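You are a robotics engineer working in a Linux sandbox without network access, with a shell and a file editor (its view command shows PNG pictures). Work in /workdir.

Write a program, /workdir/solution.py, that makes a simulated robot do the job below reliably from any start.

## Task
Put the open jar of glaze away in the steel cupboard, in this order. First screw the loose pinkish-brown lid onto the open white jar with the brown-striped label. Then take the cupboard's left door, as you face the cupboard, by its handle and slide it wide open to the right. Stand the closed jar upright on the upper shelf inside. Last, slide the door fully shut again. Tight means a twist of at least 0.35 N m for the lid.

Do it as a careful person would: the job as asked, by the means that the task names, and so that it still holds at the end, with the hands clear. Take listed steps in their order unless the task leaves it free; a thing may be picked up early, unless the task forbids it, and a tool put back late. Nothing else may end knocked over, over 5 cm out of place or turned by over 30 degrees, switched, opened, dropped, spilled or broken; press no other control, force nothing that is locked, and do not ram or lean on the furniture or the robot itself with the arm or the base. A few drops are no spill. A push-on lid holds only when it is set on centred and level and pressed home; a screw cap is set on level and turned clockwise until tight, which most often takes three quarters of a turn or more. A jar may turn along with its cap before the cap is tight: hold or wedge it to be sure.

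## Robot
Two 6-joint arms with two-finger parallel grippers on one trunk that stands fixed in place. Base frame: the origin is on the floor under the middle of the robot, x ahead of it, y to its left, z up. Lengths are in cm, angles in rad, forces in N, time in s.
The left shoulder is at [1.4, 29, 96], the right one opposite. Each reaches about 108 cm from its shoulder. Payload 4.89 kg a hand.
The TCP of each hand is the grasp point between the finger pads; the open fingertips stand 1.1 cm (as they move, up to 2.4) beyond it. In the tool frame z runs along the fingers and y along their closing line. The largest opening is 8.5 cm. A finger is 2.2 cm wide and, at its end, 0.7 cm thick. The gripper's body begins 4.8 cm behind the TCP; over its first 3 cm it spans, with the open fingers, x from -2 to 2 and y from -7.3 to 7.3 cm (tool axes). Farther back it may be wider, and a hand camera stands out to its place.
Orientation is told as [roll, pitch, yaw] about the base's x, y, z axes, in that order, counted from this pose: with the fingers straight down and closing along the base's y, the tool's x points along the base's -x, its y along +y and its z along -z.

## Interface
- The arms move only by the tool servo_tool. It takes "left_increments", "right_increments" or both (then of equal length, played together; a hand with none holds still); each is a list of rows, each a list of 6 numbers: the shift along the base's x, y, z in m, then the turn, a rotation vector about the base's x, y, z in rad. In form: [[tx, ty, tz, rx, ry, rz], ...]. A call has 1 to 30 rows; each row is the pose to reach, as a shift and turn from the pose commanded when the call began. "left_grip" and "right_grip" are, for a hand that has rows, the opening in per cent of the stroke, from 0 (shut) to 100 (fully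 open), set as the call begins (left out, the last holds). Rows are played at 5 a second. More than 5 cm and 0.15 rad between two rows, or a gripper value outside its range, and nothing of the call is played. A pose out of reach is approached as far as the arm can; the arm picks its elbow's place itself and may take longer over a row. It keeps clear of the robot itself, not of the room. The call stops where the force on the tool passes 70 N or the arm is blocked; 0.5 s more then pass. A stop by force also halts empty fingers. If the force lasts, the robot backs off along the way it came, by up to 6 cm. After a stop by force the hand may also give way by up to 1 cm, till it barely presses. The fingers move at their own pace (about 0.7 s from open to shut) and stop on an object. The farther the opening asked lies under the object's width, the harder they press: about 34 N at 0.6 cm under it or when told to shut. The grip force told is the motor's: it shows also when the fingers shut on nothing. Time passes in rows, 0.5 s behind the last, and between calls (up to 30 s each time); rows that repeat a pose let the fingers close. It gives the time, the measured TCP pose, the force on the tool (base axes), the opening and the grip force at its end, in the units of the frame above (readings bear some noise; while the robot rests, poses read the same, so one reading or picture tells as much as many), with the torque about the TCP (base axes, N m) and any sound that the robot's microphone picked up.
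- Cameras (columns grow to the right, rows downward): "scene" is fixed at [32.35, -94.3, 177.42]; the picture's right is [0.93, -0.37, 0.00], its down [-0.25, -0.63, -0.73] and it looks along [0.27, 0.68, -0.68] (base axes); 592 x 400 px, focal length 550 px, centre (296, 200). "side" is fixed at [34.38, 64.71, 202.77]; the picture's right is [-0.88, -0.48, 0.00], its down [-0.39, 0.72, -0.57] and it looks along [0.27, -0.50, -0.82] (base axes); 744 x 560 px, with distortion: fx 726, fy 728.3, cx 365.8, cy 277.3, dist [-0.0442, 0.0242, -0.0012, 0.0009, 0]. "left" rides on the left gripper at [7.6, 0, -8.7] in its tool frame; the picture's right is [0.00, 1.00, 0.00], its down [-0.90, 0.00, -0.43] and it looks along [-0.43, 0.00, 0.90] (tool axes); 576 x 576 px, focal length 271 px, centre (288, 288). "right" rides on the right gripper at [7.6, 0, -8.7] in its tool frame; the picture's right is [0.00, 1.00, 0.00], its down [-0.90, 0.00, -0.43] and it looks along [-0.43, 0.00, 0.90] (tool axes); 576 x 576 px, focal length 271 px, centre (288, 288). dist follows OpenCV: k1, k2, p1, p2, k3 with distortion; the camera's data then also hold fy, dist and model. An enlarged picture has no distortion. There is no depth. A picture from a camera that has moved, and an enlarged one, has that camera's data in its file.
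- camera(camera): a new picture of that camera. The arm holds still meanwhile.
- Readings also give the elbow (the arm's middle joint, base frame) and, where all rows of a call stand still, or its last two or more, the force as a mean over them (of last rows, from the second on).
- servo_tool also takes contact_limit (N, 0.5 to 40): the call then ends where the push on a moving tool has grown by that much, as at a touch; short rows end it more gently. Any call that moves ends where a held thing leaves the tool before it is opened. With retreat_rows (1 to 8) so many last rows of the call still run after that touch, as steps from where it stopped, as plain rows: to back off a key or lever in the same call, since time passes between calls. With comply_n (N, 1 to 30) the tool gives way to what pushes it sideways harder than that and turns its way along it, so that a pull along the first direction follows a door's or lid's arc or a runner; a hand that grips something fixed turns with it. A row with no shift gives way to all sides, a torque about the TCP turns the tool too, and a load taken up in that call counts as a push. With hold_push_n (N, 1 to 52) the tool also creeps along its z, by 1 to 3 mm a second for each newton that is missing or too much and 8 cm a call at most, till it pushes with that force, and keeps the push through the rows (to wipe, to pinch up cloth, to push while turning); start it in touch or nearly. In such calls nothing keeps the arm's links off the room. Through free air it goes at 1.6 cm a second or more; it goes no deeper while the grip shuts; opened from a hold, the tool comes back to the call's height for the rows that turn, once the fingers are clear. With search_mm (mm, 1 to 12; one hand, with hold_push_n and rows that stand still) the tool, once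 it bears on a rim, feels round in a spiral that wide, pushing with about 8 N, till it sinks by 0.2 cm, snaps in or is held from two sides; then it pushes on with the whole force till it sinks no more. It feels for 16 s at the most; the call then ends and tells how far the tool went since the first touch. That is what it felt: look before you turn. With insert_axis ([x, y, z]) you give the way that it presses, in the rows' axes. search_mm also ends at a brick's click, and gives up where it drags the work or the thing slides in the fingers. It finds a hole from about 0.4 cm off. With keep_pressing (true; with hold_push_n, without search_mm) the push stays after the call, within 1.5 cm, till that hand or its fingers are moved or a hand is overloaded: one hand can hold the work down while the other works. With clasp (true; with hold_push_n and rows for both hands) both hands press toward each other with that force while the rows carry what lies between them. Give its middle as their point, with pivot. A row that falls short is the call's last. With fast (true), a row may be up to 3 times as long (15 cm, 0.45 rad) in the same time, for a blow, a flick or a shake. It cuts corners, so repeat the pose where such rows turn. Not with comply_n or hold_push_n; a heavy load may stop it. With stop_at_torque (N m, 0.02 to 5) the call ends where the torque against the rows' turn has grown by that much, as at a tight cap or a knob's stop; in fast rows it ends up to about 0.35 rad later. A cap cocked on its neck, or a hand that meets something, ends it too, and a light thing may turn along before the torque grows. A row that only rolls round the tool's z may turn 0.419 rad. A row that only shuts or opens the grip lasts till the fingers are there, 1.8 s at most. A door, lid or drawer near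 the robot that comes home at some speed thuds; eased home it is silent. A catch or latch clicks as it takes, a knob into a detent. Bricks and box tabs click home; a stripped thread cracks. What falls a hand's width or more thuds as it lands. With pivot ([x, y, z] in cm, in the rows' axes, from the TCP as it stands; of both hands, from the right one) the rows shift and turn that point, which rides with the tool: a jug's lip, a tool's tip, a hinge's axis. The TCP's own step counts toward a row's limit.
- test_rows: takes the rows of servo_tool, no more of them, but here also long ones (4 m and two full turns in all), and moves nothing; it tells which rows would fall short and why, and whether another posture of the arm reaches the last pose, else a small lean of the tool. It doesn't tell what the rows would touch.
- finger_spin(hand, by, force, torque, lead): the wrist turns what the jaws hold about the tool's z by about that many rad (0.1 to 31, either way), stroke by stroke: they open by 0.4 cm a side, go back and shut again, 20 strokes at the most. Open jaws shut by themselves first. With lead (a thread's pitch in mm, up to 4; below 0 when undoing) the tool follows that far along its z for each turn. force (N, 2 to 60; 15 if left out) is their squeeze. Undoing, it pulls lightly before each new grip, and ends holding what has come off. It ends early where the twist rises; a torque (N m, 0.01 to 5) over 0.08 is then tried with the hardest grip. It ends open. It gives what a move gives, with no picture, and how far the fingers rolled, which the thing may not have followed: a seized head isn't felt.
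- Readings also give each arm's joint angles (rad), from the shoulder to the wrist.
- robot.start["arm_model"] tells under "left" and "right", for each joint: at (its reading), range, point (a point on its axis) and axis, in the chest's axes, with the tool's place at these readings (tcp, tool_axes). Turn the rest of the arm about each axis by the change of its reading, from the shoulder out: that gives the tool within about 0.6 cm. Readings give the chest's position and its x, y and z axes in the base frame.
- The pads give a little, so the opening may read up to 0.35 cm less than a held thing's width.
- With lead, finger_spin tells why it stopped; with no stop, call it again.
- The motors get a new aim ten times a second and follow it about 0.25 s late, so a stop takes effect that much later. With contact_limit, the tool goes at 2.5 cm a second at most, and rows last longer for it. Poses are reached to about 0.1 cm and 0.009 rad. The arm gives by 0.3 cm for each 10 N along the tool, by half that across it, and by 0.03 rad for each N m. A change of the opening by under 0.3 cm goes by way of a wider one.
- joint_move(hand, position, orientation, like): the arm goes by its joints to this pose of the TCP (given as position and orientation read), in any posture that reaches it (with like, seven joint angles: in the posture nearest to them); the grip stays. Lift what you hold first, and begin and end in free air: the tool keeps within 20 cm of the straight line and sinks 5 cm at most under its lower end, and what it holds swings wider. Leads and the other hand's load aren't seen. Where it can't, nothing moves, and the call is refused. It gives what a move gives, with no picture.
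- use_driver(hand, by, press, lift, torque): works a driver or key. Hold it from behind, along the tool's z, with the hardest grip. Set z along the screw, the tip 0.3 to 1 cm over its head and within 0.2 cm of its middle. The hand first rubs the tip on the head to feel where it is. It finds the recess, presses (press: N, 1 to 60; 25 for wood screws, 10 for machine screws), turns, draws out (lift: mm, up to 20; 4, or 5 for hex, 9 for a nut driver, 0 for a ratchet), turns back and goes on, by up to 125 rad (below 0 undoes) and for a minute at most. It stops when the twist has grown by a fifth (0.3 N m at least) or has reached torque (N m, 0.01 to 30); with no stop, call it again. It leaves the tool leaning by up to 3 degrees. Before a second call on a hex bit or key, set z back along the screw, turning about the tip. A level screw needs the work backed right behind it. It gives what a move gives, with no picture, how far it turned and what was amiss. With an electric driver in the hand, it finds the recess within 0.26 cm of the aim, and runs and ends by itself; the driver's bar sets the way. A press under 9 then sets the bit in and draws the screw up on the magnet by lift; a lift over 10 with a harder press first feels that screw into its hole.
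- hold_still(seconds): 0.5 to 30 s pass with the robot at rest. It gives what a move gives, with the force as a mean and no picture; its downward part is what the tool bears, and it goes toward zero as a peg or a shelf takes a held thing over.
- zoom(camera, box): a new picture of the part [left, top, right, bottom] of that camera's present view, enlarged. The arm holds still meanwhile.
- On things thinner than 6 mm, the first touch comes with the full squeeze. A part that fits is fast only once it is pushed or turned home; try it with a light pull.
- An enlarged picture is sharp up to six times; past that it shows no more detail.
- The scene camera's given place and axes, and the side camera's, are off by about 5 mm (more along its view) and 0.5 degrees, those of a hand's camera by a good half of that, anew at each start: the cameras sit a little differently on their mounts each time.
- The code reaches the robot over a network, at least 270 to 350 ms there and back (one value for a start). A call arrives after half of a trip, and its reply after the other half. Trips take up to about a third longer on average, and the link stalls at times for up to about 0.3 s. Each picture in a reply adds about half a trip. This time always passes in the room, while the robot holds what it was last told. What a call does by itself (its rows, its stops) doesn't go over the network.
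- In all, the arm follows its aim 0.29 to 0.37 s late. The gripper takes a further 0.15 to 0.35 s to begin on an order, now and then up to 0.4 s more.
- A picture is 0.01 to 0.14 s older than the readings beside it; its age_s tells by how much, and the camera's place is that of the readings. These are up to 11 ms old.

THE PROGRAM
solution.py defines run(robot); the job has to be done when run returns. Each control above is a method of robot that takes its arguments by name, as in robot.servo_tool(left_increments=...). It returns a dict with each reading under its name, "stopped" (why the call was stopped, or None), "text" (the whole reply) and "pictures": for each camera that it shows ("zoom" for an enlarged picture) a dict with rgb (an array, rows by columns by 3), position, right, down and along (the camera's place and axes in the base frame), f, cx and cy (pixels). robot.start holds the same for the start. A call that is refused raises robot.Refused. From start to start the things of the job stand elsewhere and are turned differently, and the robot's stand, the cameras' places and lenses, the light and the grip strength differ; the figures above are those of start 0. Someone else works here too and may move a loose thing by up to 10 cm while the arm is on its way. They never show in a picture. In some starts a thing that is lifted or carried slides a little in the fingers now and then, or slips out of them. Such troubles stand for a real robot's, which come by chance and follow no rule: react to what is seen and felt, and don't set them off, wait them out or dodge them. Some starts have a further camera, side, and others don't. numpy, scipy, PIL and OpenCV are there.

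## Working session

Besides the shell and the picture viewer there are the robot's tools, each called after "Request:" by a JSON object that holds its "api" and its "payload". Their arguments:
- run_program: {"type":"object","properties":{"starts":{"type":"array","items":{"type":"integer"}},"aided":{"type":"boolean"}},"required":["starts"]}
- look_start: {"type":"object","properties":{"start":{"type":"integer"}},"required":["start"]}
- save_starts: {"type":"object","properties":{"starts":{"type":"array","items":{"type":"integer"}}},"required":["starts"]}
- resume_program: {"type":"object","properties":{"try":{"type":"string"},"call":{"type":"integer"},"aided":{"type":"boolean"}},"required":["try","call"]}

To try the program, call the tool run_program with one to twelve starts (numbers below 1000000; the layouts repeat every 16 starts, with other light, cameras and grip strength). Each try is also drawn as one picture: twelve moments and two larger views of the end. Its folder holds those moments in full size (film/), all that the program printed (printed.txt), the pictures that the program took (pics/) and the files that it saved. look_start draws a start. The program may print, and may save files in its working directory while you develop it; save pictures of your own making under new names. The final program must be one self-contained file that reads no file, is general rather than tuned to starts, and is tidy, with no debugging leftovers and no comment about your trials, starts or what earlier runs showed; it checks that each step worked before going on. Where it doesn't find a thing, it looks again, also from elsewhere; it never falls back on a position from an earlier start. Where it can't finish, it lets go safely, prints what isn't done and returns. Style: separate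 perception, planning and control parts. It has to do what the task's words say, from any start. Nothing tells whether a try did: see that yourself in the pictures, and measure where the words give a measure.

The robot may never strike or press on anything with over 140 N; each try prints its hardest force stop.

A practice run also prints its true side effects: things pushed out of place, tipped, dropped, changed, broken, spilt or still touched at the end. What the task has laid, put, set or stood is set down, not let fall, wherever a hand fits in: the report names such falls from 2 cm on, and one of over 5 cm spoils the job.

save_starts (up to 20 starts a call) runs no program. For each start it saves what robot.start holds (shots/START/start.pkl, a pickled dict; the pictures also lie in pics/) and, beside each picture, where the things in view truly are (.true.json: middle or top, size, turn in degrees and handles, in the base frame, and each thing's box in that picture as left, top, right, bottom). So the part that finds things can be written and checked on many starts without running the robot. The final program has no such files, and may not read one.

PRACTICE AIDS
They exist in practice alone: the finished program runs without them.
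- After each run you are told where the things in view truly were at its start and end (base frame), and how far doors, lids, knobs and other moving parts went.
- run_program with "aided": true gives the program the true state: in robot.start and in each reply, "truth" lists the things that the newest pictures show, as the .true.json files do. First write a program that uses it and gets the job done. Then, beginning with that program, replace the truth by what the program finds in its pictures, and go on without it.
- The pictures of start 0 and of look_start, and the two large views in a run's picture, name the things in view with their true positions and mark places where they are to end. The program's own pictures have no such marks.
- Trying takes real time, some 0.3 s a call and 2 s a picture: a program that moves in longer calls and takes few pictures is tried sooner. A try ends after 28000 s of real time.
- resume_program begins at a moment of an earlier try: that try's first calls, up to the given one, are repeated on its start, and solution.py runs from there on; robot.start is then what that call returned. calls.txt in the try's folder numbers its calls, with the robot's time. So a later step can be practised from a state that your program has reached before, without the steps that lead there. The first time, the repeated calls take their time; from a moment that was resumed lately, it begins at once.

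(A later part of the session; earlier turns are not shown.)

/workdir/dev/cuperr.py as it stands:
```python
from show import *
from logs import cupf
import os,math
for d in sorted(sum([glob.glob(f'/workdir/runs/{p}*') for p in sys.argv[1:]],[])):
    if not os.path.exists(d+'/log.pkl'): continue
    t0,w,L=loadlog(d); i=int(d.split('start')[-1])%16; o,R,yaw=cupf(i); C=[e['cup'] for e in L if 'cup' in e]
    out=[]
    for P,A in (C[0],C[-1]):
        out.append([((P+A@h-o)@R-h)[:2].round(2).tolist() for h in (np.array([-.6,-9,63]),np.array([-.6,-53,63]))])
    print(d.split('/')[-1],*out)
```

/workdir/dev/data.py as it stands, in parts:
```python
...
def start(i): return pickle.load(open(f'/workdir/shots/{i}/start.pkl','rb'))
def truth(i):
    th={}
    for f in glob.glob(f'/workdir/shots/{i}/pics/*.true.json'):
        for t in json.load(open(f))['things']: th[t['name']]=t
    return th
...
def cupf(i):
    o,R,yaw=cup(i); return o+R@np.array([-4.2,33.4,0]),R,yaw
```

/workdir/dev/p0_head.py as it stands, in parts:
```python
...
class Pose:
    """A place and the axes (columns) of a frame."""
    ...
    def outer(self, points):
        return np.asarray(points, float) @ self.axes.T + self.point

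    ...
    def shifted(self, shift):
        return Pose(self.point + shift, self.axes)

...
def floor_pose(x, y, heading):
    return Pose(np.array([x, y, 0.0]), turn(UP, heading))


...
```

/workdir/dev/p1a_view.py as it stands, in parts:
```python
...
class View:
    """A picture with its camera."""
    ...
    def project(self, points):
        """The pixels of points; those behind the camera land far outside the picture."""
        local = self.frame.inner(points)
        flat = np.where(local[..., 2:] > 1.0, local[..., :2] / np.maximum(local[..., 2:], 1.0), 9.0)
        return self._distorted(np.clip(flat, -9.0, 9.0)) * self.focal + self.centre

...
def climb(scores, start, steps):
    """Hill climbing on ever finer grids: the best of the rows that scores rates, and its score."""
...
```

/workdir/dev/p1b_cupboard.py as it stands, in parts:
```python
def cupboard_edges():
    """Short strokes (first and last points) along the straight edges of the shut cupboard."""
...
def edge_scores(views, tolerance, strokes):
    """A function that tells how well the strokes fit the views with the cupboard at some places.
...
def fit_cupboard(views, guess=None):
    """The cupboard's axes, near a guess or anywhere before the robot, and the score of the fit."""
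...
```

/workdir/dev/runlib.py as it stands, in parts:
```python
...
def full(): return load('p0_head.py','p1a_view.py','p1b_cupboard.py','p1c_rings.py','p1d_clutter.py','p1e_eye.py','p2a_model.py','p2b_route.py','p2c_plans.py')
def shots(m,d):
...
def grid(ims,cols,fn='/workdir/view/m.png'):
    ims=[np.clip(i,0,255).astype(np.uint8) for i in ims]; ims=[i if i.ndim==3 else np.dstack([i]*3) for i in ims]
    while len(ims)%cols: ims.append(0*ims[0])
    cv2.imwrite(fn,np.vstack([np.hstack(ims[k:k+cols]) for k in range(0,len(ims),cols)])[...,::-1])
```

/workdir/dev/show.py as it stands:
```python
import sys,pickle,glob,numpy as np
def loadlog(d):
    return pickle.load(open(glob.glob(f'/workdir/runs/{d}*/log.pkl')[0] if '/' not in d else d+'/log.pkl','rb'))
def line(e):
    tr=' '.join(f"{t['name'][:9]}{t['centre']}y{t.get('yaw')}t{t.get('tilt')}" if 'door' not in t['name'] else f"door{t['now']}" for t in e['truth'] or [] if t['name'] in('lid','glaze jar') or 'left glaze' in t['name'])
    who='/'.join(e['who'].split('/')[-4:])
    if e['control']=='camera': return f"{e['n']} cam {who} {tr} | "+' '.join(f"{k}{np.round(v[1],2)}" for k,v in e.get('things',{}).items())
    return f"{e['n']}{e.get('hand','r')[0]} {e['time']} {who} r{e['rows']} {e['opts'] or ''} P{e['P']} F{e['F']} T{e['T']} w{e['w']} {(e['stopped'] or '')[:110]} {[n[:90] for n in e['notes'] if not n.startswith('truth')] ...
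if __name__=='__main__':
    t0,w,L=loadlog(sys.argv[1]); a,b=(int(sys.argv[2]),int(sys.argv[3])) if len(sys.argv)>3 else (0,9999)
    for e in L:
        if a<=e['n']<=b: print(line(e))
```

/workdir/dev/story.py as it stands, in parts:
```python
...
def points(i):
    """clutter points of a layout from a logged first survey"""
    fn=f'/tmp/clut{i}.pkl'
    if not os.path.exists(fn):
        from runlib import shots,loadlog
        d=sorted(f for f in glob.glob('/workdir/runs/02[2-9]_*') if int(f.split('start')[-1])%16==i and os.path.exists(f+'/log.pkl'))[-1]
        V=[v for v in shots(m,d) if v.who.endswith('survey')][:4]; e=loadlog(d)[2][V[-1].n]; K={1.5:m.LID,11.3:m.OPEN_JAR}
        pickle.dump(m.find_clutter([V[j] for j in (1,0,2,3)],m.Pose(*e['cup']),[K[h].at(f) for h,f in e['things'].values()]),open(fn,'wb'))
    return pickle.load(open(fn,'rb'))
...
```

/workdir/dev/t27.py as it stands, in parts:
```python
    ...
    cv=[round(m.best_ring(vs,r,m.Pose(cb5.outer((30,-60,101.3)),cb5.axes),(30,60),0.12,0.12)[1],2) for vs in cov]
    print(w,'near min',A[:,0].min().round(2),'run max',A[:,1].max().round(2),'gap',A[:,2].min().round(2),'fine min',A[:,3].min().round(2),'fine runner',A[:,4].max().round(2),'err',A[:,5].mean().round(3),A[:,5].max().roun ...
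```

```bash
cd /workdir/dev; python3 cuperr.py 02; ls /workdir/runs/025_start50 /workdir/runs/025_start50/pics | head -30; cat devlib.py; cat t44.py | head -40
```

```text
022_start10 [[-0.17, -0.13], [-0.28, -0.13]] [[0.01, 0.37], [-0.22, 0.37]]
022_start12 [[0.3, -0.21], [0.24, -0.21]] [[0.3, -0.17], [0.5, -0.17]]
022_start2 [[0.95, -0.17], [0.56, -0.16]] [[0.22, 0.32], [0.28, 0.32]]
023_start0 [[0.06, 0.11], [0.07, 0.11]] [[0.06, -0.04], [0.07, -0.04]]
023_start1 [[-0.09, 0.44], [0.03, 0.44]] [[-0.15, -0.51], [0.15, -0.51]]
023_start11 [[-0.46, 0.11], [-0.3, 0.11]] [[-0.56, -0.25], [-0.19, -0.24]]
023_start13 [[-0.22, 0.07], [-0.13, 0.07]] [[0.13, 0.07], [0.18, 0.07]]
023_start14 [[-0.04, -0.16], [0.02, -0.16]] [[0.07, 0.14], [-0.05, 0.14]]
023_start18 [[-0.34, 0.45], [-0.4, 0.45]] [[-0.28, -0.22], [-0.12, -0.22]]
023_start3 [[-0.39, -0.17], [-0.56, -0.17]] [[-0.06, 0.18], [-0.13, 0.18]]
023_start4 [[-0.09, -0.11], [-0.14, -0.11]] [[-0.25, -0.16], [-0.12, -0.16]]
023_start6 [[0.0, -0.05], [0.1, -0.05]] [[-0.07, -0.35], [-0.08, -0.35]]
023_start7 [[-0.07, 0.46], [0.03, 0.46]] [[0.08, -0.34], [0.18, -0.34]]
023_start8 [[-0.55, 0.25], [-0.53, 0.25]] [[-0.19, -0.0], [-0.13, -0.0]]
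023_start9 [[-0.0, -0.28], [0.05, -0.28]] [[0.45, -0.73], [0.28, -0.73]]
024_start13 [[-0.22, 0.07], [-0.13, 0.07]] [[0.13, 0.02], [0.18, 0.02]]
024_start14 [[-0.04, -0.16], [0.02, -0.16]] [[0.07, 0.14], [-0.05, 0.14]]
024_start15 [[-0.48, 0.02], [-0.32, 0.02]] [[0.38, -0.13], [0.36, -0.13]]
024_start2 [[0.95, -0.17], [0.56, -0.16]] [[0.22, 0.22], [0.31, 0.22]]
024_start3 [[-0.39, -0.17], [-0.56, -0.17]] [[-0.07, 0.18], [-0.17, 0.18]]
024_start5 [[-0.26, -0.68], [-0.18, -0.68]] [[0.03, -0.18], [0.03, -0.18]]
024_start6 [[0.0, -0.05], [0.1, -0.05]] [[-0.07, -0.35], [-0.08, -0.35]]
024_start7 [[-0.07, 0.46], [0.03, 0.46]] [[0.03, -0.34], [0.13, -0.34]]
024_start8 [[-0.55, 0.25], [-0.53, 0.25]] [[-0.19, -0.0], [-0.13, -0.0]]
024_start9 [[-0.0, -0.28], [0.05, -0.28]] [[0.45, -0.83], [0.28, -0.83]]
025_start17 [[-0.1, 0.05], [-0.19, 0.05]] [[0.0, 0.1], [-0.07, 0.1]]
025_start23 [[0.17, -0.24], [0.26, -0.24]] [[0.21, 0.03], [0.29, 0.03]]
025_start24 [[-0.43, -0.38], [-0.41, -0.38]] [[-0.11, -0.43], [-0.13, -0.43]]
025_start25 [[-0.1, 0.07], [0.1, 0.07]] [[-0.14, 0.07], [0.01, 0.07]]
025_start50 [[2.34, -0.52], [2.37, -0.52]] [[0.98, -0.97], [1.67, -0.96]]
025_start60 [[-0.26, 0.37], [-0.13, 0.37]] [[-0.2, 0.09], [-0.03, 0.09]]
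/workdir/runs/025_start50:
calls.txt
film
film.png
log.pkl
pics
printed.txt
solution.py

/workdir/runs/025_start50/pics:
000_left.json
000_left.png
000_right.json
000_right.png
000_scene.json
000_scene.png
000_side.json
000_side.png
006_left.json
006_left.png
010_left.json
010_left.png
013_left.json
013_left.png
017_left.json
017_left.png
024_left.json
024_left.png
027_left.json
027_left.png
import sys,os,glob,time
import data
from data import start,truth,cupf
def load(*parts):
    src=''.join(open('/workdir/dev/'+p).read() for p in parts)
    import types; m=types.ModuleType('sol'); sys.modules['sol']=m; exec(compile(src,'sol','exec'),m.__dict__); return m
def fake_clutter(np):
    pts=[]
    for u,v,r,z in [(16,-18,8.5,97.1),(33,-48.6,3.8,101.6),(47,-46.6,5.8,98.5),(43,-30.6,6,104.5)]:
        for a in np.arange(0,6.3,0.08): pts.append((u+r*np.cos(a),v+r*np.sin(a),z))
    for u in np.arange(5,30.1,1):
        for v in np.arange(-118,-67.9,1): pts.append((u,v,92.5))
    return np.array(pts)
from t17 import *
rng=np.random.default_rng(int(sys.argv[1])); N=int(sys.argv[2])
for k in range(N):
    i=k%16
    while True:
        a=rng.uniform(0,6.283); r=rng.uniform(3,10); d=np.array([r*np.cos(a),r*np.sin(a),0]); which=rng.random()<0.65
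        arm,oth,room=setup(i,*( (d,(0,0,0)) if which else ((0,0,0),d))); cb=room.cupboard
        J,Ld=(cb.inner(room.things[n].foot) for n in('jar','lid'))
        if J[0]<3 or np.linalg.norm((J-Ld)[:2])<8: continue
        if room.clutter.distance(J+(0,0,4))<4.5 or room.clutter.distance(Ld+(0,0,2))<4: continue
        break
    t=time.time(); s=story(arm,oth,room)
    print(i,J[:2].round(),Ld[:2].round(),s,f'{time.time()-t:.0f}s',flush=True)
```

Request:
{"api": "save_starts", "payload": {"starts": [18,34,50,66,82,98,114,130,146,162,178,194,210,226,242,258,274,290,306,322]}}

```text
shots/18: start.pkl, pics/000_scene.true.json, pics/000_right.true.json, pics/000_left.true.json, pics/000_side.true.json
shots/34: start.pkl, pics/000_scene.true.json, pics/000_right.true.json, pics/000_left.true.json, pics/000_side.true.json
shots/50: start.pkl, pics/000_scene.true.json, pics/000_right.true.json, pics/000_left.true.json, pics/000_side.true.json
shots/66: start.pkl, pics/000_scene.true.json, pics/000_right.true.json, pics/000_left.true.json, pics/000_side.true.json
shots/82: start.pkl, pics/000_scene.true.json, pics/000_right.true.json, pics/000_left.true.json, pics/000_side.true.json
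shots/98: start.pkl, pics/000_scene.true.json, pics/000_right.true.json, pics/000_left.true.json, pics/000_side.true.json
shots/114: start.pkl, pics/000_scene.true.json, pics/000_right.true.json, pics/000_left.true.json, pics/000_side.true.json
shots/130: start.pkl, pics/000_scene.true.json, pics/000_right.true.json, pics/000_left.true.json, pics/000_side.true.json
shots/146: start.pkl, pics/000_scene.true.json, pics/000_right.true.json, pics/000_left.true.json, pics/000_side.true.json
shots/162: start.pkl, pics/000_scene.true.json, pics/000_right.true.json, pics/000_left.true.json, pics/000_side.true.json
shots/178: start.pkl, pics/000_scene.true.json, pics/000_right.true.json, pics/000_left.true.json, pics/000_side.true.json
shots/194: start.pkl, pics/000_scene.true.json, pics/000_right.true.json, pics/000_left.true.json, pics/000_side.true.json
shots/210: start.pkl, pics/000_scene.true.json, pics/000_right.true.json, pics/000_left.true.json, pics/000_side.true.json
shots/226: start.pkl, pics/000_scene.true.json, pics/000_right.true.json, pics/000_left.true.json, pics/000_side.true.json
shots/242: start.pkl, pics/000_scene.true.json, pics/000_right.true.json, pics/000_left.true.json, pics/000_side.true.json
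shots/258: start.pkl, pics/000_scene.true.json, pics/000_right.true.json, pics/000_left.true.json, pics/000_side.true.json
shots/274: start.pkl, pics/000_scene.true.json, pics/000_right.true.json, pics/000_left.true.json, pics/000_side.true.json
shots/290: start.pkl, pics/000_scene.true.json, pics/000_right.true.json, pics/000_left.true.json, pics/000_side.true.json
shots/306: start.pkl, pics/000_scene.true.json, pics/000_right.true.json, pics/000_left.true.json, pics/000_side.true.json
shots/322: start.pkl, pics/000_scene.true.json, pics/000_right.true.json, pics/000_left.true.json, pics/000_side.true.json
```

Request:
{"api": "save_starts", "payload": {"starts": [16,17,19,20,21,22,23,24,25,26,27,28,29,30,31,32,33,35,36,37]}}

```text
shots/16: start.pkl, pics/000_scene.true.json, pics/000_right.true.json, pics/000_left.true.json, pics/000_side.true.json
shots/17: start.pkl, pics/000_scene.true.json, pics/000_right.true.json, pics/000_left.true.json, pics/000_side.true.json
shots/19: start.pkl, pics/000_scene.true.json, pics/000_right.true.json, pics/000_left.true.json, pics/000_side.true.json
shots/20: start.pkl, pics/000_scene.true.json, pics/000_right.true.json, pics/000_left.true.json, pics/000_side.true.json
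shots/21: start.pkl, pics/000_scene.true.json, pics/000_right.true.json, pics/000_left.true.json, pics/000_side.true.json
shots/22: start.pkl, pics/000_scene.true.json, pics/000_right.true.json, pics/000_left.true.json, pics/000_side.true.json
shots/23: start.pkl, pics/000_scene.true.json, pics/000_right.true.json, pics/000_left.true.json, pics/000_side.true.json
shots/24: start.pkl, pics/000_scene.true.json, pics/000_right.true.json, pics/000_left.true.json, pics/000_side.true.json
shots/25: start.pkl, pics/000_scene.true.json, pics/000_right.true.json, pics/000_left.true.json, pics/000_side.true.json
shots/26: start.pkl, pics/000_scene.true.json, pics/000_right.true.json, pics/000_left.true.json, pics/000_side.true.json
shots/27: start.pkl, pics/000_scene.true.json, pics/000_right.true.json, pics/000_left.true.json, pics/000_side.true.json
shots/28: start.pkl, pics/000_scene.true.json, pics/000_right.true.json, pics/000_left.true.json, pics/000_side.true.json
shots/29: start.pkl, pics/000_scene.true.json, pics/000_right.true.json, pics/000_left.true.json, pics/000_side.true.json
shots/30: start.pkl, pics/000_scene.true.json, pics/000_right.true.json, pics/000_left.true.json, pics/000_side.true.json
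shots/31: start.pkl, pics/000_scene.true.json, pics/000_right.true.json, pics/000_left.true.json, pics/000_side.true.json
shots/32: start.pkl, pics/000_scene.true.json, pics/000_right.true.json, pics/000_left.true.json, pics/000_side.true.json
shots/33: start.pkl, pics/000_scene.true.json, pics/000_right.true.json, pics/000_left.true.json, pics/000_side.true.json
shots/35: start.pkl, pics/000_scene.true.json, pics/000_right.true.json, pics/000_left.true.json, pics/000_side.true.json
shots/36: start.pkl, pics/000_scene.true.json, pics/000_right.true.json, pics/000_left.true.json, pics/000_side.true.json
shots/37: start.pkl, pics/000_scene.true.json, pics/000_right.true.json, pics/000_left.true.json, pics/000_side.true.json
```

Request:
{"api": "save_starts", "payload": {"starts": [38,39,40,41,42,43,44,45,46,47,48,49,51,52,53,54,55,56,57,58]}}

```text
shots/38: start.pkl, pics/000_scene.true.json, pics/000_right.true.json, pics/000_left.true.json, pics/000_side.true.json
shots/39: start.pkl, pics/000_scene.true.json, pics/000_right.true.json, pics/000_left.true.json, pics/000_side.true.json
shots/40: start.pkl, pics/000_scene.true.json, pics/000_right.true.json, pics/000_left.true.json, pics/000_side.true.json
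shots/41: start.pkl, pics/000_scene.true.json, pics/000_right.true.json, pics/000_left.true.json, pics/000_side.true.json
shots/42: start.pkl, pics/000_scene.true.json, pics/000_right.true.json, pics/000_left.true.json, pics/000_side.true.json
shots/43: start.pkl, pics/000_scene.true.json, pics/000_right.true.json, pics/000_left.true.json, pics/000_side.true.json
shots/44: start.pkl, pics/000_scene.true.json, pics/000_right.true.json, pics/000_left.true.json, pics/000_side.true.json
shots/45: start.pkl, pics/000_scene.true.json, pics/000_right.true.json, pics/000_left.true.json, pics/000_side.true.json
shots/46: start.pkl, pics/000_scene.true.json, pics/000_right.true.json, pics/000_left.true.json, pics/000_side.true.json
shots/47: start.pkl, pics/000_scene.true.json, pics/000_right.true.json, pics/000_left.true.json, pics/000_side.true.json
shots/48: start.pkl, pics/000_scene.true.json, pics/000_right.true.json, pics/000_left.true.json, pics/000_side.true.json
shots/49: start.pkl, pics/000_scene.true.json, pics/000_right.true.json, pics/000_left.true.json, pics/000_side.true.json
shots/51: start.pkl, pics/000_scene.true.json, pics/000_right.true.json, pics/000_left.true.json, pics/000_side.true.json
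shots/52: start.pkl, pics/000_scene.true.json, pics/000_right.true.json, pics/000_left.true.json, pics/000_side.true.json
shots/53: start.pkl, pics/000_scene.true.json, pics/000_right.true.json, pics/000_left.true.json, pics/000_side.true.json
shots/54: start.pkl, pics/000_scene.true.json, pics/000_right.true.json, pics/000_left.true.json, pics/000_side.true.json
shots/55: start.pkl, pics/000_scene.true.json, pics/000_right.true.json, pics/000_left.true.json, pics/000_side.true.json
shots/56: start.pkl, pics/000_scene.true.json, pics/000_right.true.json, pics/000_left.true.json, pics/000_side.true.json
shots/57: start.pkl, pics/000_scene.true.json, pics/000_right.true.json, pics/000_left.true.json, pics/000_side.true.json
shots/58: start.pkl, pics/000_scene.true.json, pics/000_right.true.json, pics/000_left.true.json, pics/000_side.true.json
```

```bash
cd /workdir/dev; cat > t46.py <<'EOF'
from runlib import *
import json
m=full()
def err(cb,i):
    o,R,yaw=cupf(i%16)
    return [((cb.outer(h)-o)@R-h)[:2].round(2).tolist() for h in (np.array([-.6,-9,63]),np.array([-.6,-53,63]))]
if __name__=='__main__':
  for i in sorted(map(int,os.listdir('/workdir/shots')),key=lambda i:(i%16,i)):
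    if sys.argv[1:] and str(i%16) not in sys.argv[1:]: continue
    s=start(i); t=truth(i).get('left glaze cupboard sliding door')
    cb,sc=m.fit_cupboard([m.View(p) for p in s['pictures'].values()])
    print(i%16,i,len(s['pictures']),round(sc,2),err(cb,i),t and t['centre'],flush=True)
EOF
python3 t46.py; tail -3 /tmp/story_a.txt; grep FAIL /tmp/story_a.txt
```

```text
0 0 4 0.41 [[0.06, 0.11], [0.07, 0.11]] [74.2, -3.4, 52.8]
0 16 4 0.33 [[-0.04, 0.12], [-0.1, 0.12]] [74.2, -3.4, 52.8]
0 32 4 0.43 [[-0.31, 0.18], [-0.08, 0.18]] [74.2, -3.4, 52.8]
0 48 4 0.34 [[1.81, -0.36], [1.49, -0.35]] [74.2, -3.4, 52.8]
1 1 4 0.43 [[-0.09, 0.44], [0.03, 0.44]] [84.2, -8.4, 52.8]
1 17 4 0.38 [[-0.1, 0.05], [-0.19, 0.05]] [84.2, -8.4, 52.8]
1 33 4 0.41 [[-0.43, -0.0], [-0.5, -0.0]] [84.2, -8.4, 52.8]
1 49 4 0.44 [[0.67, 0.17], [0.42, 0.17]] [84.2, -8.4, 52.8]
2 2 4 0.39 [[0.95, -0.17], [0.56, -0.16]] [47.8, 78.3, 52.8]
2 18 4 0.29 [[-0.34, 0.45], [-0.4, 0.45]] [47.8, 78.3, 52.8]
2 34 4 0.36 [[0.85, 0.27], [0.91, 0.27]] [47.8, 78.3, 52.8]
2 50 4 0.3 [[2.34, -0.52], [2.37, -0.52]] [47.8, 78.3, 52.8]
2 66 4 0.36 [[0.0, 0.23], [0.13, 0.23]] [47.8, 78.3, 52.8]
2 82 4 0.32 [[0.07, 0.0], [0.02, 0.0]] [47.8, 78.3, 52.8]
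2 98 4 0.37 [[0.13, -0.04], [0.05, -0.04]] [47.8, 78.3, 52.8]
2 114 4 0.36 [[-0.52, 0.0], [-0.02, 0.01]] [47.8, 78.3, 52.8]
2 130 4 0.36 [[1.09, -0.15], [1.99, -0.14]] [47.8, 78.3, 52.8]
2 146 4 0.37 [[-0.14, 0.18], [0.14, 0.18]] [47.8, 78.3, 52.8]
2 162 4 0.32 [[-0.53, -0.19], [-0.33, -0.19]] [47.8, 78.3, 52.8]
2 178 4 0.37 [[-0.02, -0.03], [-0.12, -0.03]] [47.8, 78.3, 52.8]
2 194 4 0.31 [[-0.7, 0.76], [-0.65, 0.76]] [47.8, 78.3, 52.8]
2 210 4 0.41 [[-0.21, -0.3], [-0.42, -0.3]] [47.8, 78.3, 52.8]
2 226 4 0.32 [[0.83, -0.03], [0.85, -0.03]] [47.8, 78.3, 52.8]
2 242 4 0.33 [[-0.01, 0.1], [-0.05, 0.1]] [47.8, 78.3, 52.8]
2 258 4 0.35 [[-0.19, -0.35], [-0.12, -0.35]] [47.8, 78.3, 52.8]
2 274 4 0.34 [[-0.0, 0.09], [0.22, 0.09]] [47.8, 78.3, 52.8]
2 290 4 0.36 [[0.04, 0.02], [0.11, 0.02]] [47.8, 78.3, 52.8]
2 306 4 0.3 [[1.29, 0.07], [0.89, 0.07]] [47.8, 78.3, 52.8]
2 322 4 0.36 [[0.01, -0.52], [0.04, -0.52]] [47.8, 78.3, 52.8]
3 3 4 0.42 [[-0.39, -0.17], [-0.56, -0.17]] [84.2, -13.4, 52.8]
3 19 4 0.41 [[-0.03, 0.18], [-0.08, 0.18]] [84.2, -13.4, 52.8]
3 35 4 0.45 [[0.11, 0.0], [0.14, 0.0]] [84.2, -13.4, 52.8]
3 51 4 0.36 [[0.15, 0.12], [-0.04, 0.12]] [84.2, -13.4, 52.8]
4 4 4 0.4 [[-0.09, -0.11], [-0.14, -0.11]] [79.2, -8.4, 52.8]
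4 20 4 0.37 [[-0.32, -0.22], [-0.2, -0.22]] [79.2, -8.4, 52.8]
4 36 4 0.4 [[-0.31, 0.34], [-0.22, 0.34]] [79.2, -8.4, 52.8]
4 52 4 0.31 [[1.03, -0.73], [0.68, -0.73]] [79.2, -8.4, 52.8]
5 5 4 0.39 [[-0.26, -0.68], [-0.18, -0.68]] [74.2, -3.4, 52.8]
5 21 4 0.32 [[-0.72, -2.94], [-0.78, -2.94]] [74.2, -3.4, 52.8]
5 37 4 0.37 [[0.05, -0.2], [0.69, -0.19]] [74.2, -3.4, 52.8]
5 53 4 0.39 [[0.34, -0.27], [0.34, -0.27]] [74.2, -3.4, 52.8]
6 6 4 0.35 [[0.0, -0.05], [0.1, -0.05]] [74.2, -8.4, 52.8]
6 22 4 0.42 [[-0.26, -0.64], [-0.23, -0.64]] [74.2, -8.4, 52.8]
6 38 4 0.36 [[0.02, 0.12], [-0.05, 0.12]] [74.2, -8.4, 52.8]
6 54 4 0.3 [[-0.02, 0.19], [-0.06, 0.19]] [74.2, -8.4, 52.8]
7 7 4 0.36 [[-0.07, 0.46], [0.03, 0.46]] [59.2, -8.4, 52.8]
7 23 4 0.39 [[0.17, -0.24], [0.26, -0.24]] [59.2, -8.4, 52.8]
7 39 4 0.31 [[-0.01, 0.28], [-0.12, 0.28]] [59.2, -8.4, 52.8]
7 55 4 0.39 [[-0.01, 0.03], [-0.05, 0.03]] [59.2, -8.4, 52.8]
8 8 4 0.41 [[-0.55, 0.25], [-0.53, 0.25]] [79.2, -8.4, 52.8]
8 24 4 0.4 [[-0.43, -0.38], [-0.41, -0.38]] [79.2, -8.4, 52.8]
8 40 4 0.46 [[-0.63, -0.75], [-0.54, -0.75]] [79.2, -8.4, 52.8]
8 56 4 0.37 [[0.21, 0.38], [0.32, 0.38]] [79.2, -8.4, 52.8]
9 9 4 0.33 [[-0.0, -0.28], [0.05, -0.28]] [74.2, -8.4, 52.8]
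9 25 4 0.36 [[-0.1, 0.07], [0.1, 0.07]] [74.2, -8.4, 52.8]
9 41 4 0.35 [[1.02, -0.49], [0.78, -0.49]] [74.2, -8.4, 52.8]
9 57 4 0.38 [[-0.14, -0.46], [0.25, -0.46]] [74.2, -8.4, 52.8]
10 10 4 0.4 [[-0.17, -0.13], [-0.28, -0.13]] [74.2, -8.4, 52.8]
10 26 4 0.41 [[-0.18, 0.58], [-0.26, 0.58]] [74.2, -8.4, 52.8]
10 42 4 0.4 [[-0.01, -0.24], [0.17, -0.24]] [74.2, -8.4, 52.8]
10 58 4 0.36 [[-0.13, -0.04], [-0.43, -0.04]] [74.2, -8.4, 52.8]
11 11 4 0.35 [[-0.46, 0.11], [-0.3, 0.11]] [64.2, -3.4, 52.8]
11 27 4 0.4 [[0.08, -0.78], [0.08, -0.78]] [64.2, -3.4, 52.8]
11 43 4 0.47 [[-0.24, 0.07], [-0.22, 0.07]] [64.2, -3.4, 52.8]
12 12 4 0.38 [[0.3, -0.21], [0.24, -0.21]] [59.2, -8.4, 52.8]
12 28 4 0.41 [[-0.35, -0.63], [-0.17, -0.63]] [59.2, -8.4, 52.8]
12 44 4 0.35 [[-0.19, -0.38], [-0.03, -0.38]] [59.2, -8.4, 52.8]
13 13 4 0.45 [[-0.22, 0.07], [-0.13, 0.07]] [79.2, -3.4, 52.8]
13 29 4 0.4 [[0.33, 0.3], [0.19, 0.3]] [79.2, -3.4, 52.8]
13 45 4 0.44 [[-0.5, -0.01], [-0.6, -0.01]] [79.2, -3.4, 52.8]
14 14 4 0.31 [[-0.04, -0.16], [0.02, -0.16]] [64.2, -13.4, 52.8]
14 30 4 0.38 [[-0.72, -0.37], [0.09, -0.36]] [64.2, -13.4, 52.8]
14 46 4 0.31 [[-0.25, -0.17], [-0.13, -0.17]] [64.2, -13.4, 52.8]
15 15 4 0.42 [[-0.48, 0.02], [-0.32, 0.02]] [79.2, -13.4, 52.8]
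15 31 4 0.39 [[-0.34, -0.39], [-0.26, -0.39]] [79.2, -13.4, 52.8]
15 47 4 0.35 [[0.04, 0.53], [-0.25, 0.53]] [79.2, -13.4, 52.8]
157 13 [  3. -55.] [ 19. -52.] lid 1.9 set 3.0 hold 5.9 screw 3.0 open 1.2 shelf 1.9 dip0.00 shut 1.2 5s
158 14 [ 26. -39.] [ 10. -62.] stage 2.2 [  8. -39.] lid 2.9 set 3.0 hold 5.1 screw 2.8 open 1.2 shelf 2.8 dip0.00 shut 1.2 6s
159 15 [  8. -39.] [ 17. -57.] lid 2.6 set 2.9 hold 4.8 screw 2.7 open 1.4 shelf 2.7 dip0.00 shut 1.4 6s
23 7 [ 25. -58.] [ 17. -57.] FAIL UNWORKABLE 5s
107 11 [  7. -64.] [ 17. -57.] FAIL UNWORKABLE 6s
108 12 [ 39. -36.] [ 17. -57.] FAIL UNWORKABLE 5s
```

```bash
cd /workdir/dev; cat > t47.py <<'EOF'
from t46 import *
def overlay(v,cbs):
    im=np.clip(v.rgb*1.3,0,255).astype(np.uint8).copy()
    for cb,c in zip(cbs,((0,255,0),(255,0,0),(0,128,255))):
        a,b=m.cupboard_edges()
        for p in v.project(cb.outer((a+b)/2)):
            if np.abs(p).max()<2000: cv2.circle(im,tuple(np.round(p).astype(int)),1,c,-1)
    return im
if __name__=='__main__':
    d=sys.argv[1]; i=int(d.split('start')[1]); o,R,yaw=cupf(i%16); T=m.Pose(o,R)
    V=[v for v in shots(m,d) if v.who.endswith('survey')][:4]
    s=start(i); c0,_=m.fit_cupboard([m.View(p) for p in s['pictures'].values()])
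    c1,sc=m.fit_cupboard(V,c0); c2,sc2=m.fit_cupboard(V,T)
    print(err(c0,i),err(c1,i),sc,err(c2,i),sc2)
    grid([overlay(v,[T,c1]) for v in V],2)
EOF
python3 t47.py 025_start50
```

```text
[[2.34, -0.52], [2.37, -0.52]] [[-0.39, -1.41], [0.96, -1.39]] 0.24176914620258755 [[-0.26, -0.25], [-0.19, -0.25]] 0.27409193513497004
```

View /workdir/view/m.png

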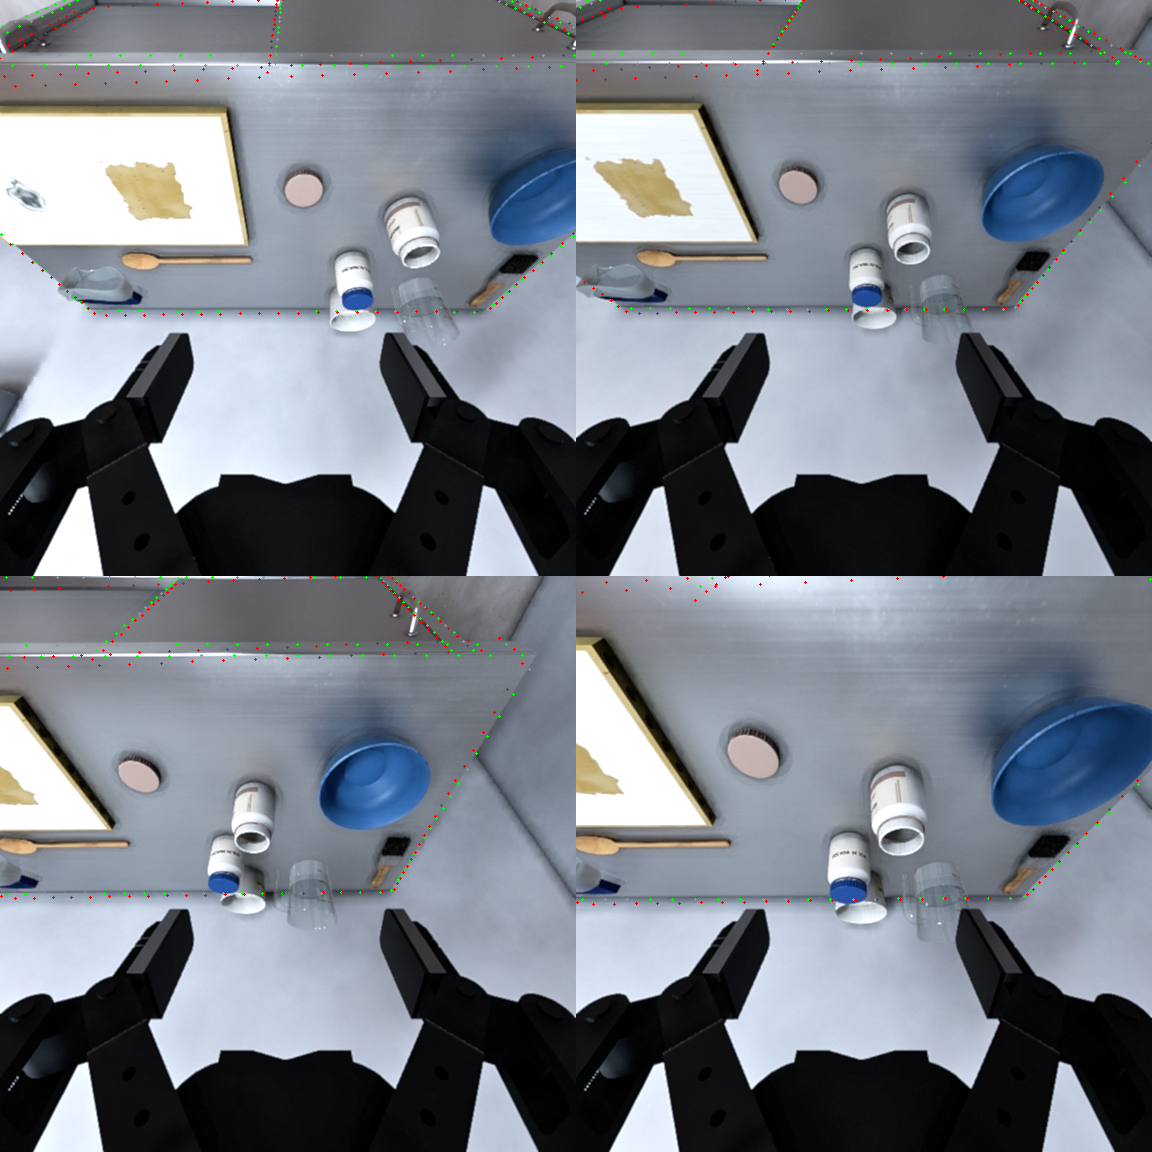

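```bash
cd /workdir/dev; cat > t48.py <<'EOF'
from t46 import *
import itertools,data
def place(cb): return np.array([*cb.outer((0,-60,0))[:2],cb.heading*60])
def topose(p):
    mid=m.floor_pose(p[0],p[1],p[2]/60); return mid.shifted(mid.axes[:,1]*60)
def wide(views,guess):
    rough,fine=(m.edge_scores(views,t,m.cupboard_edges()) for t in (2.5,1.0))
    offs=np.array(list(itertools.product(np.arange(-3.5,3.6,0.5),np.arange(-3.5,3.6,0.5),np.arange(-1.5,1.6,0.5))))
    P=place(guess)+offs; sc=rough(P); 
    fits=[m.climb(fine,P[k],(0.3,0.15,0.05)) for k in np.argsort(-sc)[:12]]
    p,s=max(fits,key=lambda f:f[1]); return topose(p),s
seen=set()
def mx(e): 
    e=np.array(e); return f'u{e[np.abs(e[:,0]).argmax(),0]:5.2f} v{e[0,1]:5.2f}'
if __name__=='__main__':
  for d in sorted(glob.glob('/workdir/runs/02[2-9]_*')+glob.glob('/workdir/runs/03*_*'),reverse=True):
    i=int(d.split('start')[1])
    if i in seen or not os.path.exists(d+'/log.pkl'): continue
    seen.add(i)
    V=[v for v in shots(m,d) if v.who.endswith('survey')][:4]
    S=[m.View(data.pic(f)) for f in glob.glob(d+'/pics/000_*.png')]
    c0,_=m.fit_cupboard(S); t=time.time(); c1,s1=wide(V,c0); t=time.time()-t; c2,s2=wide(V+S,c0)
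    print(i,'start',mx(err(c0,i)),'| survey',mx(err(c1,i)),round(s1,2),'| joint',mx(err(c2,i)),f'{t:.1f}s',flush=True)
EOF
python3 t48.py
```

```text
60 start u-0.26 v 0.37 | survey u-0.14 v-0.18 0.36 | joint u-0.11 v 0.07 0.7s
50 start u 2.37 v-0.52 | survey u-0.28 v-0.20 0.27 | joint u-0.28 v-0.13 0.6s
25 start u-0.10 v 0.07 | survey u-0.17 v 0.07 0.38 | joint u-0.12 v 0.12 0.7s
24 start u-0.43 v-0.38 | survey u 0.16 v-0.53 0.35 | joint u 0.06 v-0.48 0.7s
23 start u 0.26 v-0.24 | survey u 0.32 v 0.31 0.32 | joint u 0.26 v-0.09 0.8s
17 start u-0.19 v 0.05 | survey u 0.11 v 0.15 0.37 | joint u-0.05 v 0.05 0.7s
9 start u 0.05 v-0.28 | survey u 0.45 v-0.83 0.31 | joint u 0.32 v-0.58 0.6s
8 start u-0.55 v 0.25 | survey u-0.19 v-0.00 0.38 | joint u-0.24 v-0.05 0.7s
7 start u-0.07 v 0.46 | survey u 0.13 v-0.34 0.35 | joint u 0.15 v 0.02 0.6s
6 start u 0.10 v-0.05 | survey u-0.08 v-0.35 0.38 | joint u-0.03 v-0.25 0.7s
5 start u-0.26 v-0.68 | survey u 0.03 v-0.18 0.38 | joint u-0.11 v-0.48 0.7s
3 start u-0.56 v-0.17 | survey u-0.17 v 0.18 0.39 | joint u-0.23 v-0.07 0.6s
2 start u 0.95 v-0.17 | survey u 0.31 v 0.22 0.32 | joint u 0.24 v-0.21 0.7s
15 start u-0.48 v 0.02 | survey u 0.38 v-0.13 0.34 | joint u 0.15 v-0.08 0.7s
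14 start u-0.04 v-0.16 | survey u 0.07 v 0.14 0.36 | joint u-0.06 v-0.01 0.7s
13 start u-0.22 v 0.07 | survey u 0.18 v 0.02 0.35 | joint u 0.09 v 0.07 0.7s
4 start u-0.14 v-0.11 | survey u-0.25 v-0.16 0.35 | joint u-0.21 v-0.11 0.7s
18 start u-0.40 v 0.45 | survey u-0.28 v-0.22 0.37 | joint u-0.19 v 0.17 0.7s
11 start u-0.46 v 0.11 | survey u-0.56 v-0.25 0.38 | joint u-0.53 v-0.04 0.7s
1 start u-0.09 v 0.44 | survey u-0.15 v-0.51 0.35 | joint u 0.14 v 0.19 0.7s
0 start u 0.07 v 0.11 | survey u 0.07 v-0.04 0.36 | joint u 0.07 v 0.06 0.7s
12 start u 0.30 v-0.21 | survey u 1.57 v-0.01 0.3 | joint u 0.39 v-0.06 0.7s
10 start u-0.28 v-0.13 | survey u-0.22 v 0.37 0.38 | joint u-0.23 v-0.03 0.7s
```

```bash
cd /workdir/dev; cat > moved.py <<'EOF'
from show import *
import os
for d in sorted(sum([glob.glob(f'/workdir/runs/{p}*') for p in sys.argv[1:]],[])):
    if not os.path.exists(d+'/log.pkl'): continue
    try: t0,w,L=loadlog(d); L[0]['n']
    except Exception: continue
    last={}; out=[]; held=False
    for e in [dict(n=0,truth=t0,w=8.5,who='')]+L:
        if e['w']<7.8 and e['w']>6: held=True
        if e.get('truth') and (e['n']==0 or e.get('control')=='camera'):
            for t in e['truth']:
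                if 'door' in t['name']: continue
                k=t['name']+('2' if t['name']=='lid' and t['centre'][2]>92 or t['name']=='lid' and t['centre'][2]<80 else '')
                if k=='lid2': continue
                if k in last and np.linalg.norm(np.subtract(last[k][0],t['centre']))>0.5 and (k not in('glaze jar','lid') or last[k][1]>=lastheld): out.append((e['n'],k,last[k][0],t['centre']))
                last[k]=(t['centre'],e['n'])
        if e['n']==0: lastheld=0
        if 6<e['w']<7.7: lastheld=e['n']+1
    print(d.split('/')[-1],out)
EOF
python3 moved.py 01 02 | grep -v '\[\]$'; python3 moved.py 01 02 | wc -l
```

```text
014_start5 [(46, 'glaze jar', [74.2, -16.3, 95.6], [73.6, -16.2, 95.6])]
4Traceback (most recent call last):
  File "/workdir/dev/moved.py", line 16, in <module>
    last[k]=(t['centre'],e['n'])
             ~^^^^^^^^^^
KeyError: 'centre'
Traceback (most recent call last):
  File "/workdir/dev/moved.py", line 16, in <module>
    last[k]=(t['centre'],e['n'])
             ~^^^^^^^^^^
KeyError: 'centre'
```

```bash
cd /workdir/dev; sed -i "s/if 'door' in t\['name'\]: continue/if 'door' in t['name'] or 'centre' not in t: continue/" moved.py; python3 moved.py 01 02 | grep -v '\[\]$' | cut -c1-400; python3 moved.py 01 02 | wc -l
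```

```text
014_start5 [(46, 'glaze jar', [74.2, -16.3, 95.6], [73.6, -16.2, 95.6])]
016_start10 [(75, 'glaze jar', [77.8, -14.6, 95.6], [78.7, -13.6, 95.6]), (147, 'glaze jar', [80.4, -13.9, 95.6], [80.9, -13.7, 95.6])]
016_start11 [(84, 'glaze jar', [65.2, -30.4, 95.6], [65.8, -30.6, 95.6])]
016_start3 [(146, 'glaze jar', [86.5, -35.3, 95.6], [86.1, -35.0, 95.6])]
023_start7 [(123, 'rinsing bowl', [71.0, 7.0, 93.6], [72.0, 8.2, 93.6])]
50
```

```bash
cd /workdir/dev; grep -n "HANDLE_OPENING" old/v*/p2c_plans.py old/v*/*.py | head -5; cat > t49.py <<'EOF'
from show import *
from logs import cupf
import os
for d in sorted(sum([glob.glob(f'/workdir/runs/{p}*') for p in sys.argv[1:]],[])):
    if not os.path.exists(d+'/log.pkl'): continue
    t0,w,L=loadlog(d); i=int(d.split('start')[-1])%16; o,R,yaw=cupf(i)
    out=[]
    for k,e in enumerate(L):
        if 'slide_door/grip' in e['who']:
            out.append(f"uv{((e['P']-o)@R)[:2].round(2)} w{e['w']} F{(e['F']@R).round(0)} -> F{(L[k+1]['F']@R).round(0)} w{L[k+1]['w']}")
    print(d.split('/')[-1],*out,sep=' | ')
EOF
python3 t49.py 022 023 024 025
```

```text
old/v1/p2c_plans.py:3:LID_OPENING, HANDLE_OPENING = 7.85, 4.0
old/v1/p2c_plans.py:167:            plan = Plan([grip.shifted(outward), grip], [end], [end.shifted(outward)], HANDLE_OPENING)
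old/v2/p2c_plans.py:3:LID_OPENING, HANDLE_OPENING = 7.85, 4.0
old/v2/p2c_plans.py:200:            plan = Plan([grip.shifted(outward), grip], [end], [end.shifted(outward)], HANDLE_OPENING)
old/v1/p2c_plans.py:3:LID_OPENING, HANDLE_OPENING = 7.85, 4.0
022_start10 | uv[-0.99 -8.97] w1.1 F[ -3. -13.   1.] -> F[ -3.   2. -10.] w1.1 | uv[ -0.96 -52.73] w1.07 F[ 0. -1.  1.] -> F[ 1. -2.  0.] w1.07
022_start12 | uv[-0.43 -9.17] w1.1 F[-1.  1.  0.] -> F[-7.  2. -5.] w1.1 | uv[ -0.36 -52.99] w1.1 F[-0.  3. -0.] -> F[ 1. -2.  0.] w1.1
022_start2 | uv[-0.5  -8.96] w1.08 F[ 1. -7.  1.] -> F[ 1.  1. -0.] w1.08 | uv[ -0.47 -52.67] w1.06 F[ 0. -1.  0.] -> F[ 3. -1.  1.] w1.06
023_start0 | uv[-1.08 -9.19] w1.11 F[-1. -1. -1.] -> F[-8.  1. -4.] w1.11 | uv[ -0.73 -52.83] w1.06 F[ 0. -1. -0.] -> F[ 0. -2.  6.] w1.06
023_start1 | uv[-0.92 -9.64] w1.08 F[-1. -2. -0.] -> F[-11.   1.   5.] w1.08 | uv[ -0.79 -52.92] w1.11 F[ 0. -1.  0.] -> F[ 5. -2.  2.] w1.11
023_start11 | uv[-1.14 -9.34] w1.08 F[-2.  3. -0.] -> F[1. 0. 4.] w1.08 | uv[ -0.89 -52.96] w1.08 F[-0.  1. -1.] -> F[13. -2. -5.] w1.08
023_start13 | uv[-0.72 -9.01] w1.07 F[-1. -3.  0.] -> F[-2.  2.  2.] w1.07
023_start14 | uv[-0.57 -9.  ] w1.09 F[-0. -4.  1.] -> F[10.  2.  2.] w1.09 | uv[ -0.87 -52.93] w1.07 F[-2. -3. -0.] -> F[-6. -2.  4.] w1.07
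023_start18 | uv[-1.08 -9.09] w1.08 F[-0.  1.  0.] -> F[-6.  1.  3.] w1.08 | uv[ -1.01 -52.97] w1.06 F[-1.  2.  0.] -> F[ 0. -2.  2.] w1.06
023_start3 | uv[-0.98 -9.  ] w1.09 F[ 1. -6.  1.] -> F[-4.  2.  3.] w1.09 | uv[ -0.98 -52.78] w1.08 F[-0. -1. -0.] -> F[ 0. -2. -2.] w1.08
023_start4 | uv[-1.24 -9.19] w1.11 F[0. 1. 0.] -> F[-5.  1.  7.] w1.11 | uv[ -0.88 -53.03] w1.08 F[1. 2. 0.] -> F[ 9. -1.  1.] w1.08
023_start6 | uv[-1.   -9.23] w1.09 F[0. 2. 1.] -> F[-4.  1.  0.] w1.09 | uv[ -0.96 -52.5 ] w1.09 F[-0.  1.  1.] -> F[-5. -0. -2.] w1.09
023_start7 | uv[-0.51 -9.32] w1.09 F[-1.  1.  0.] -> F[ 5.  2. -0.] w1.09 | uv[ -0.53 -52.94] w1.08 F[-0. -0.  1.] -> F[ 7. -1.  3.] w1.08
023_start8 | uv[-1.11 -9.09] w1.06 F[ 0.  0. -1.] -> F[-2.  2.  0.] w1.06 | uv[ -0.92 -52.8 ] w1.07 F[ 0. -0.  0.] -> F[ 4. -2. -0.] w1.07
023_start9 | uv[-0.13 -9.47] w1.1 F[0. 1. 0.] -> F[23.  1. -1.] w1.1 | uv[ -0.59 -53.  ] w1.11 F[1. 3. 0.] -> F[-4. -2.  1.] w1.11
024_start13 | uv[-0.57 -9.  ] w1.08 F[ 0. -1.  0.] -> F[2. 2. 0.] w1.08 | uv[ -0.69 -52.96] w1.09 F[-1. -1.  0.] -> F[-2. -2.  1.] w1.09
024_start14 | uv[-0.88 -9.01] w1.07 F[-1. -9.  1.] -> F[-3.  1. -1.] w1.07 | uv[ -0.76 -52.81] w1.08 F[ 1.  0. -0.] -> F[-0. -2.  5.] w1.08
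024_start15 | uv[-0.49 -9.17] w1.1 F[-0.  1.  0.] -> F[ 2.  1. -0.] w1.1 | uv[ -0.51 -53.  ] w1.1 F[-0.  3. -0.] -> F[-3. -1. -4.] w1.1
024_start2 | uv[-0.56 -8.96] w1.09 F[ 1. -5.  2.] -> F[-2.  1.  0.] w1.09 | uv[ -0.42 -52.74] w1.09 F[ 0. -1. -0.] -> F[6. 0. 0.] w1.09
024_start3 | uv[-0.92 -9.01] w1.07 F[-1. -5.  0.] -> F[-0.  2. -3.] w1.07 | uv[ -1.07 -52.8 ] w1.06 F[ 0. -1.  1.] -> F[-5. -2. -0.] w1.06
024_start5 | uv[-0.87 -9.25] w1.08 F[-2. -1. -0.] -> F[-3.  2.  0.] w1.08 | uv[ -0.81 -53.01] w1.09 F[ 1.  6. -0.] -> F[ 1. -2.  1.] w1.09
024_start6 | uv[-0.87 -9.18] w1.07 F[-1. -1. -0.] -> F[4. 1. 0.] w1.07 | uv[ -0.97 -53.  ] w1.05 F[1. 9. 0.] -> F[-3. -2. -5.] w1.05
024_start7 | uv[-0.81 -9.48] w1.11 F[-3.  0.  2.] -> F[-7.  2.  0.] w1.11 | uv[ -0.7 -53. ] w1.08 F[ 0. 12. -0.] -> F[ 1. -1.  1.] w1.08
024_start8 | uv[-1.06 -9.  ] w1.1 F[-1. -1.  1.] -> F[-0.  2.  4.] w1.1 | uv[ -0.9  -52.94] w1.1 F[ 1. -1.  0.] -> F[ 7. -2.  2.] w1.1
024_start9 | uv[ -0.43 -10.09] w1.08 F[-2.  1.  0.] -> F[-3.  2.  2.] w1.08 | uv[ -0.37 -52.71] w1.1 F[ 0. -1. -0.] -> F[ 6.  1. -5.] w1.1 | uv[ -0.49 -53.01] w1.09 F[ 2. 22.  0.] -> F[-6. -2. -8.] w1.09 | uv[ -0.43 -10.09] w1.08 F[-1. -0.  1.] -> F[-1.  2.  3.] w1.08
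025_start17 | uv[-0.73 -9.03] w1.08 F[-4. -4.  0.] -> F[4. 2. 0.] w1.08 | uv[ -0.8  -53.03] w1.06 F[0. 2. 0.] -> F[ 2. -2. -0.] w1.06
025_start23 | uv[-0.53 -9.01] w1.07 F[ 1. -2. -0.] -> F[5. 1. 4.] w1.07 | uv[ -0.46 -53.  ] w1.08 F[ 0.  6. -0.] -> F[ 4. -2.  5.] w1.08
025_start24 | uv[-1.01 -9.36] w1.1 F[-1.  1.  0.] -> F[-2.  2.  3.] w1.1 | uv[ -1.02 -53.  ] w1.09 F[ 1. -0.  0.] -> F[ 1. -2.  2.] w1.09
025_start25 | uv[-0.93 -9.02] w1.09 F[-1. -5.  0.] -> F[-2.  1.  1.] w1.09 | uv[ -0.94 -53.02] w1.1 F[ 0.  2. -0.] -> F[-0. -1.  1.] w1.1
025_start50 | uv[  0.22 -10.04] w1.08 F[-1. -1.  3.] -> F[-19.   1.   9.] w1.08 | uv[  1.06 -52.9 ] w1.32 F[ 3. -0.  1.] -> F[28. -1. -4.] w1.08
025_start60 | uv[-1.13 -9.11] w1.11 F[  0. -11.   0.] -> F[-4.  2.  0.] w1.11 | uv[ -0.78 -53.04] w1.13 F[2. 1. 1.] -> F[ 8. -2.  0.] w1.13
```

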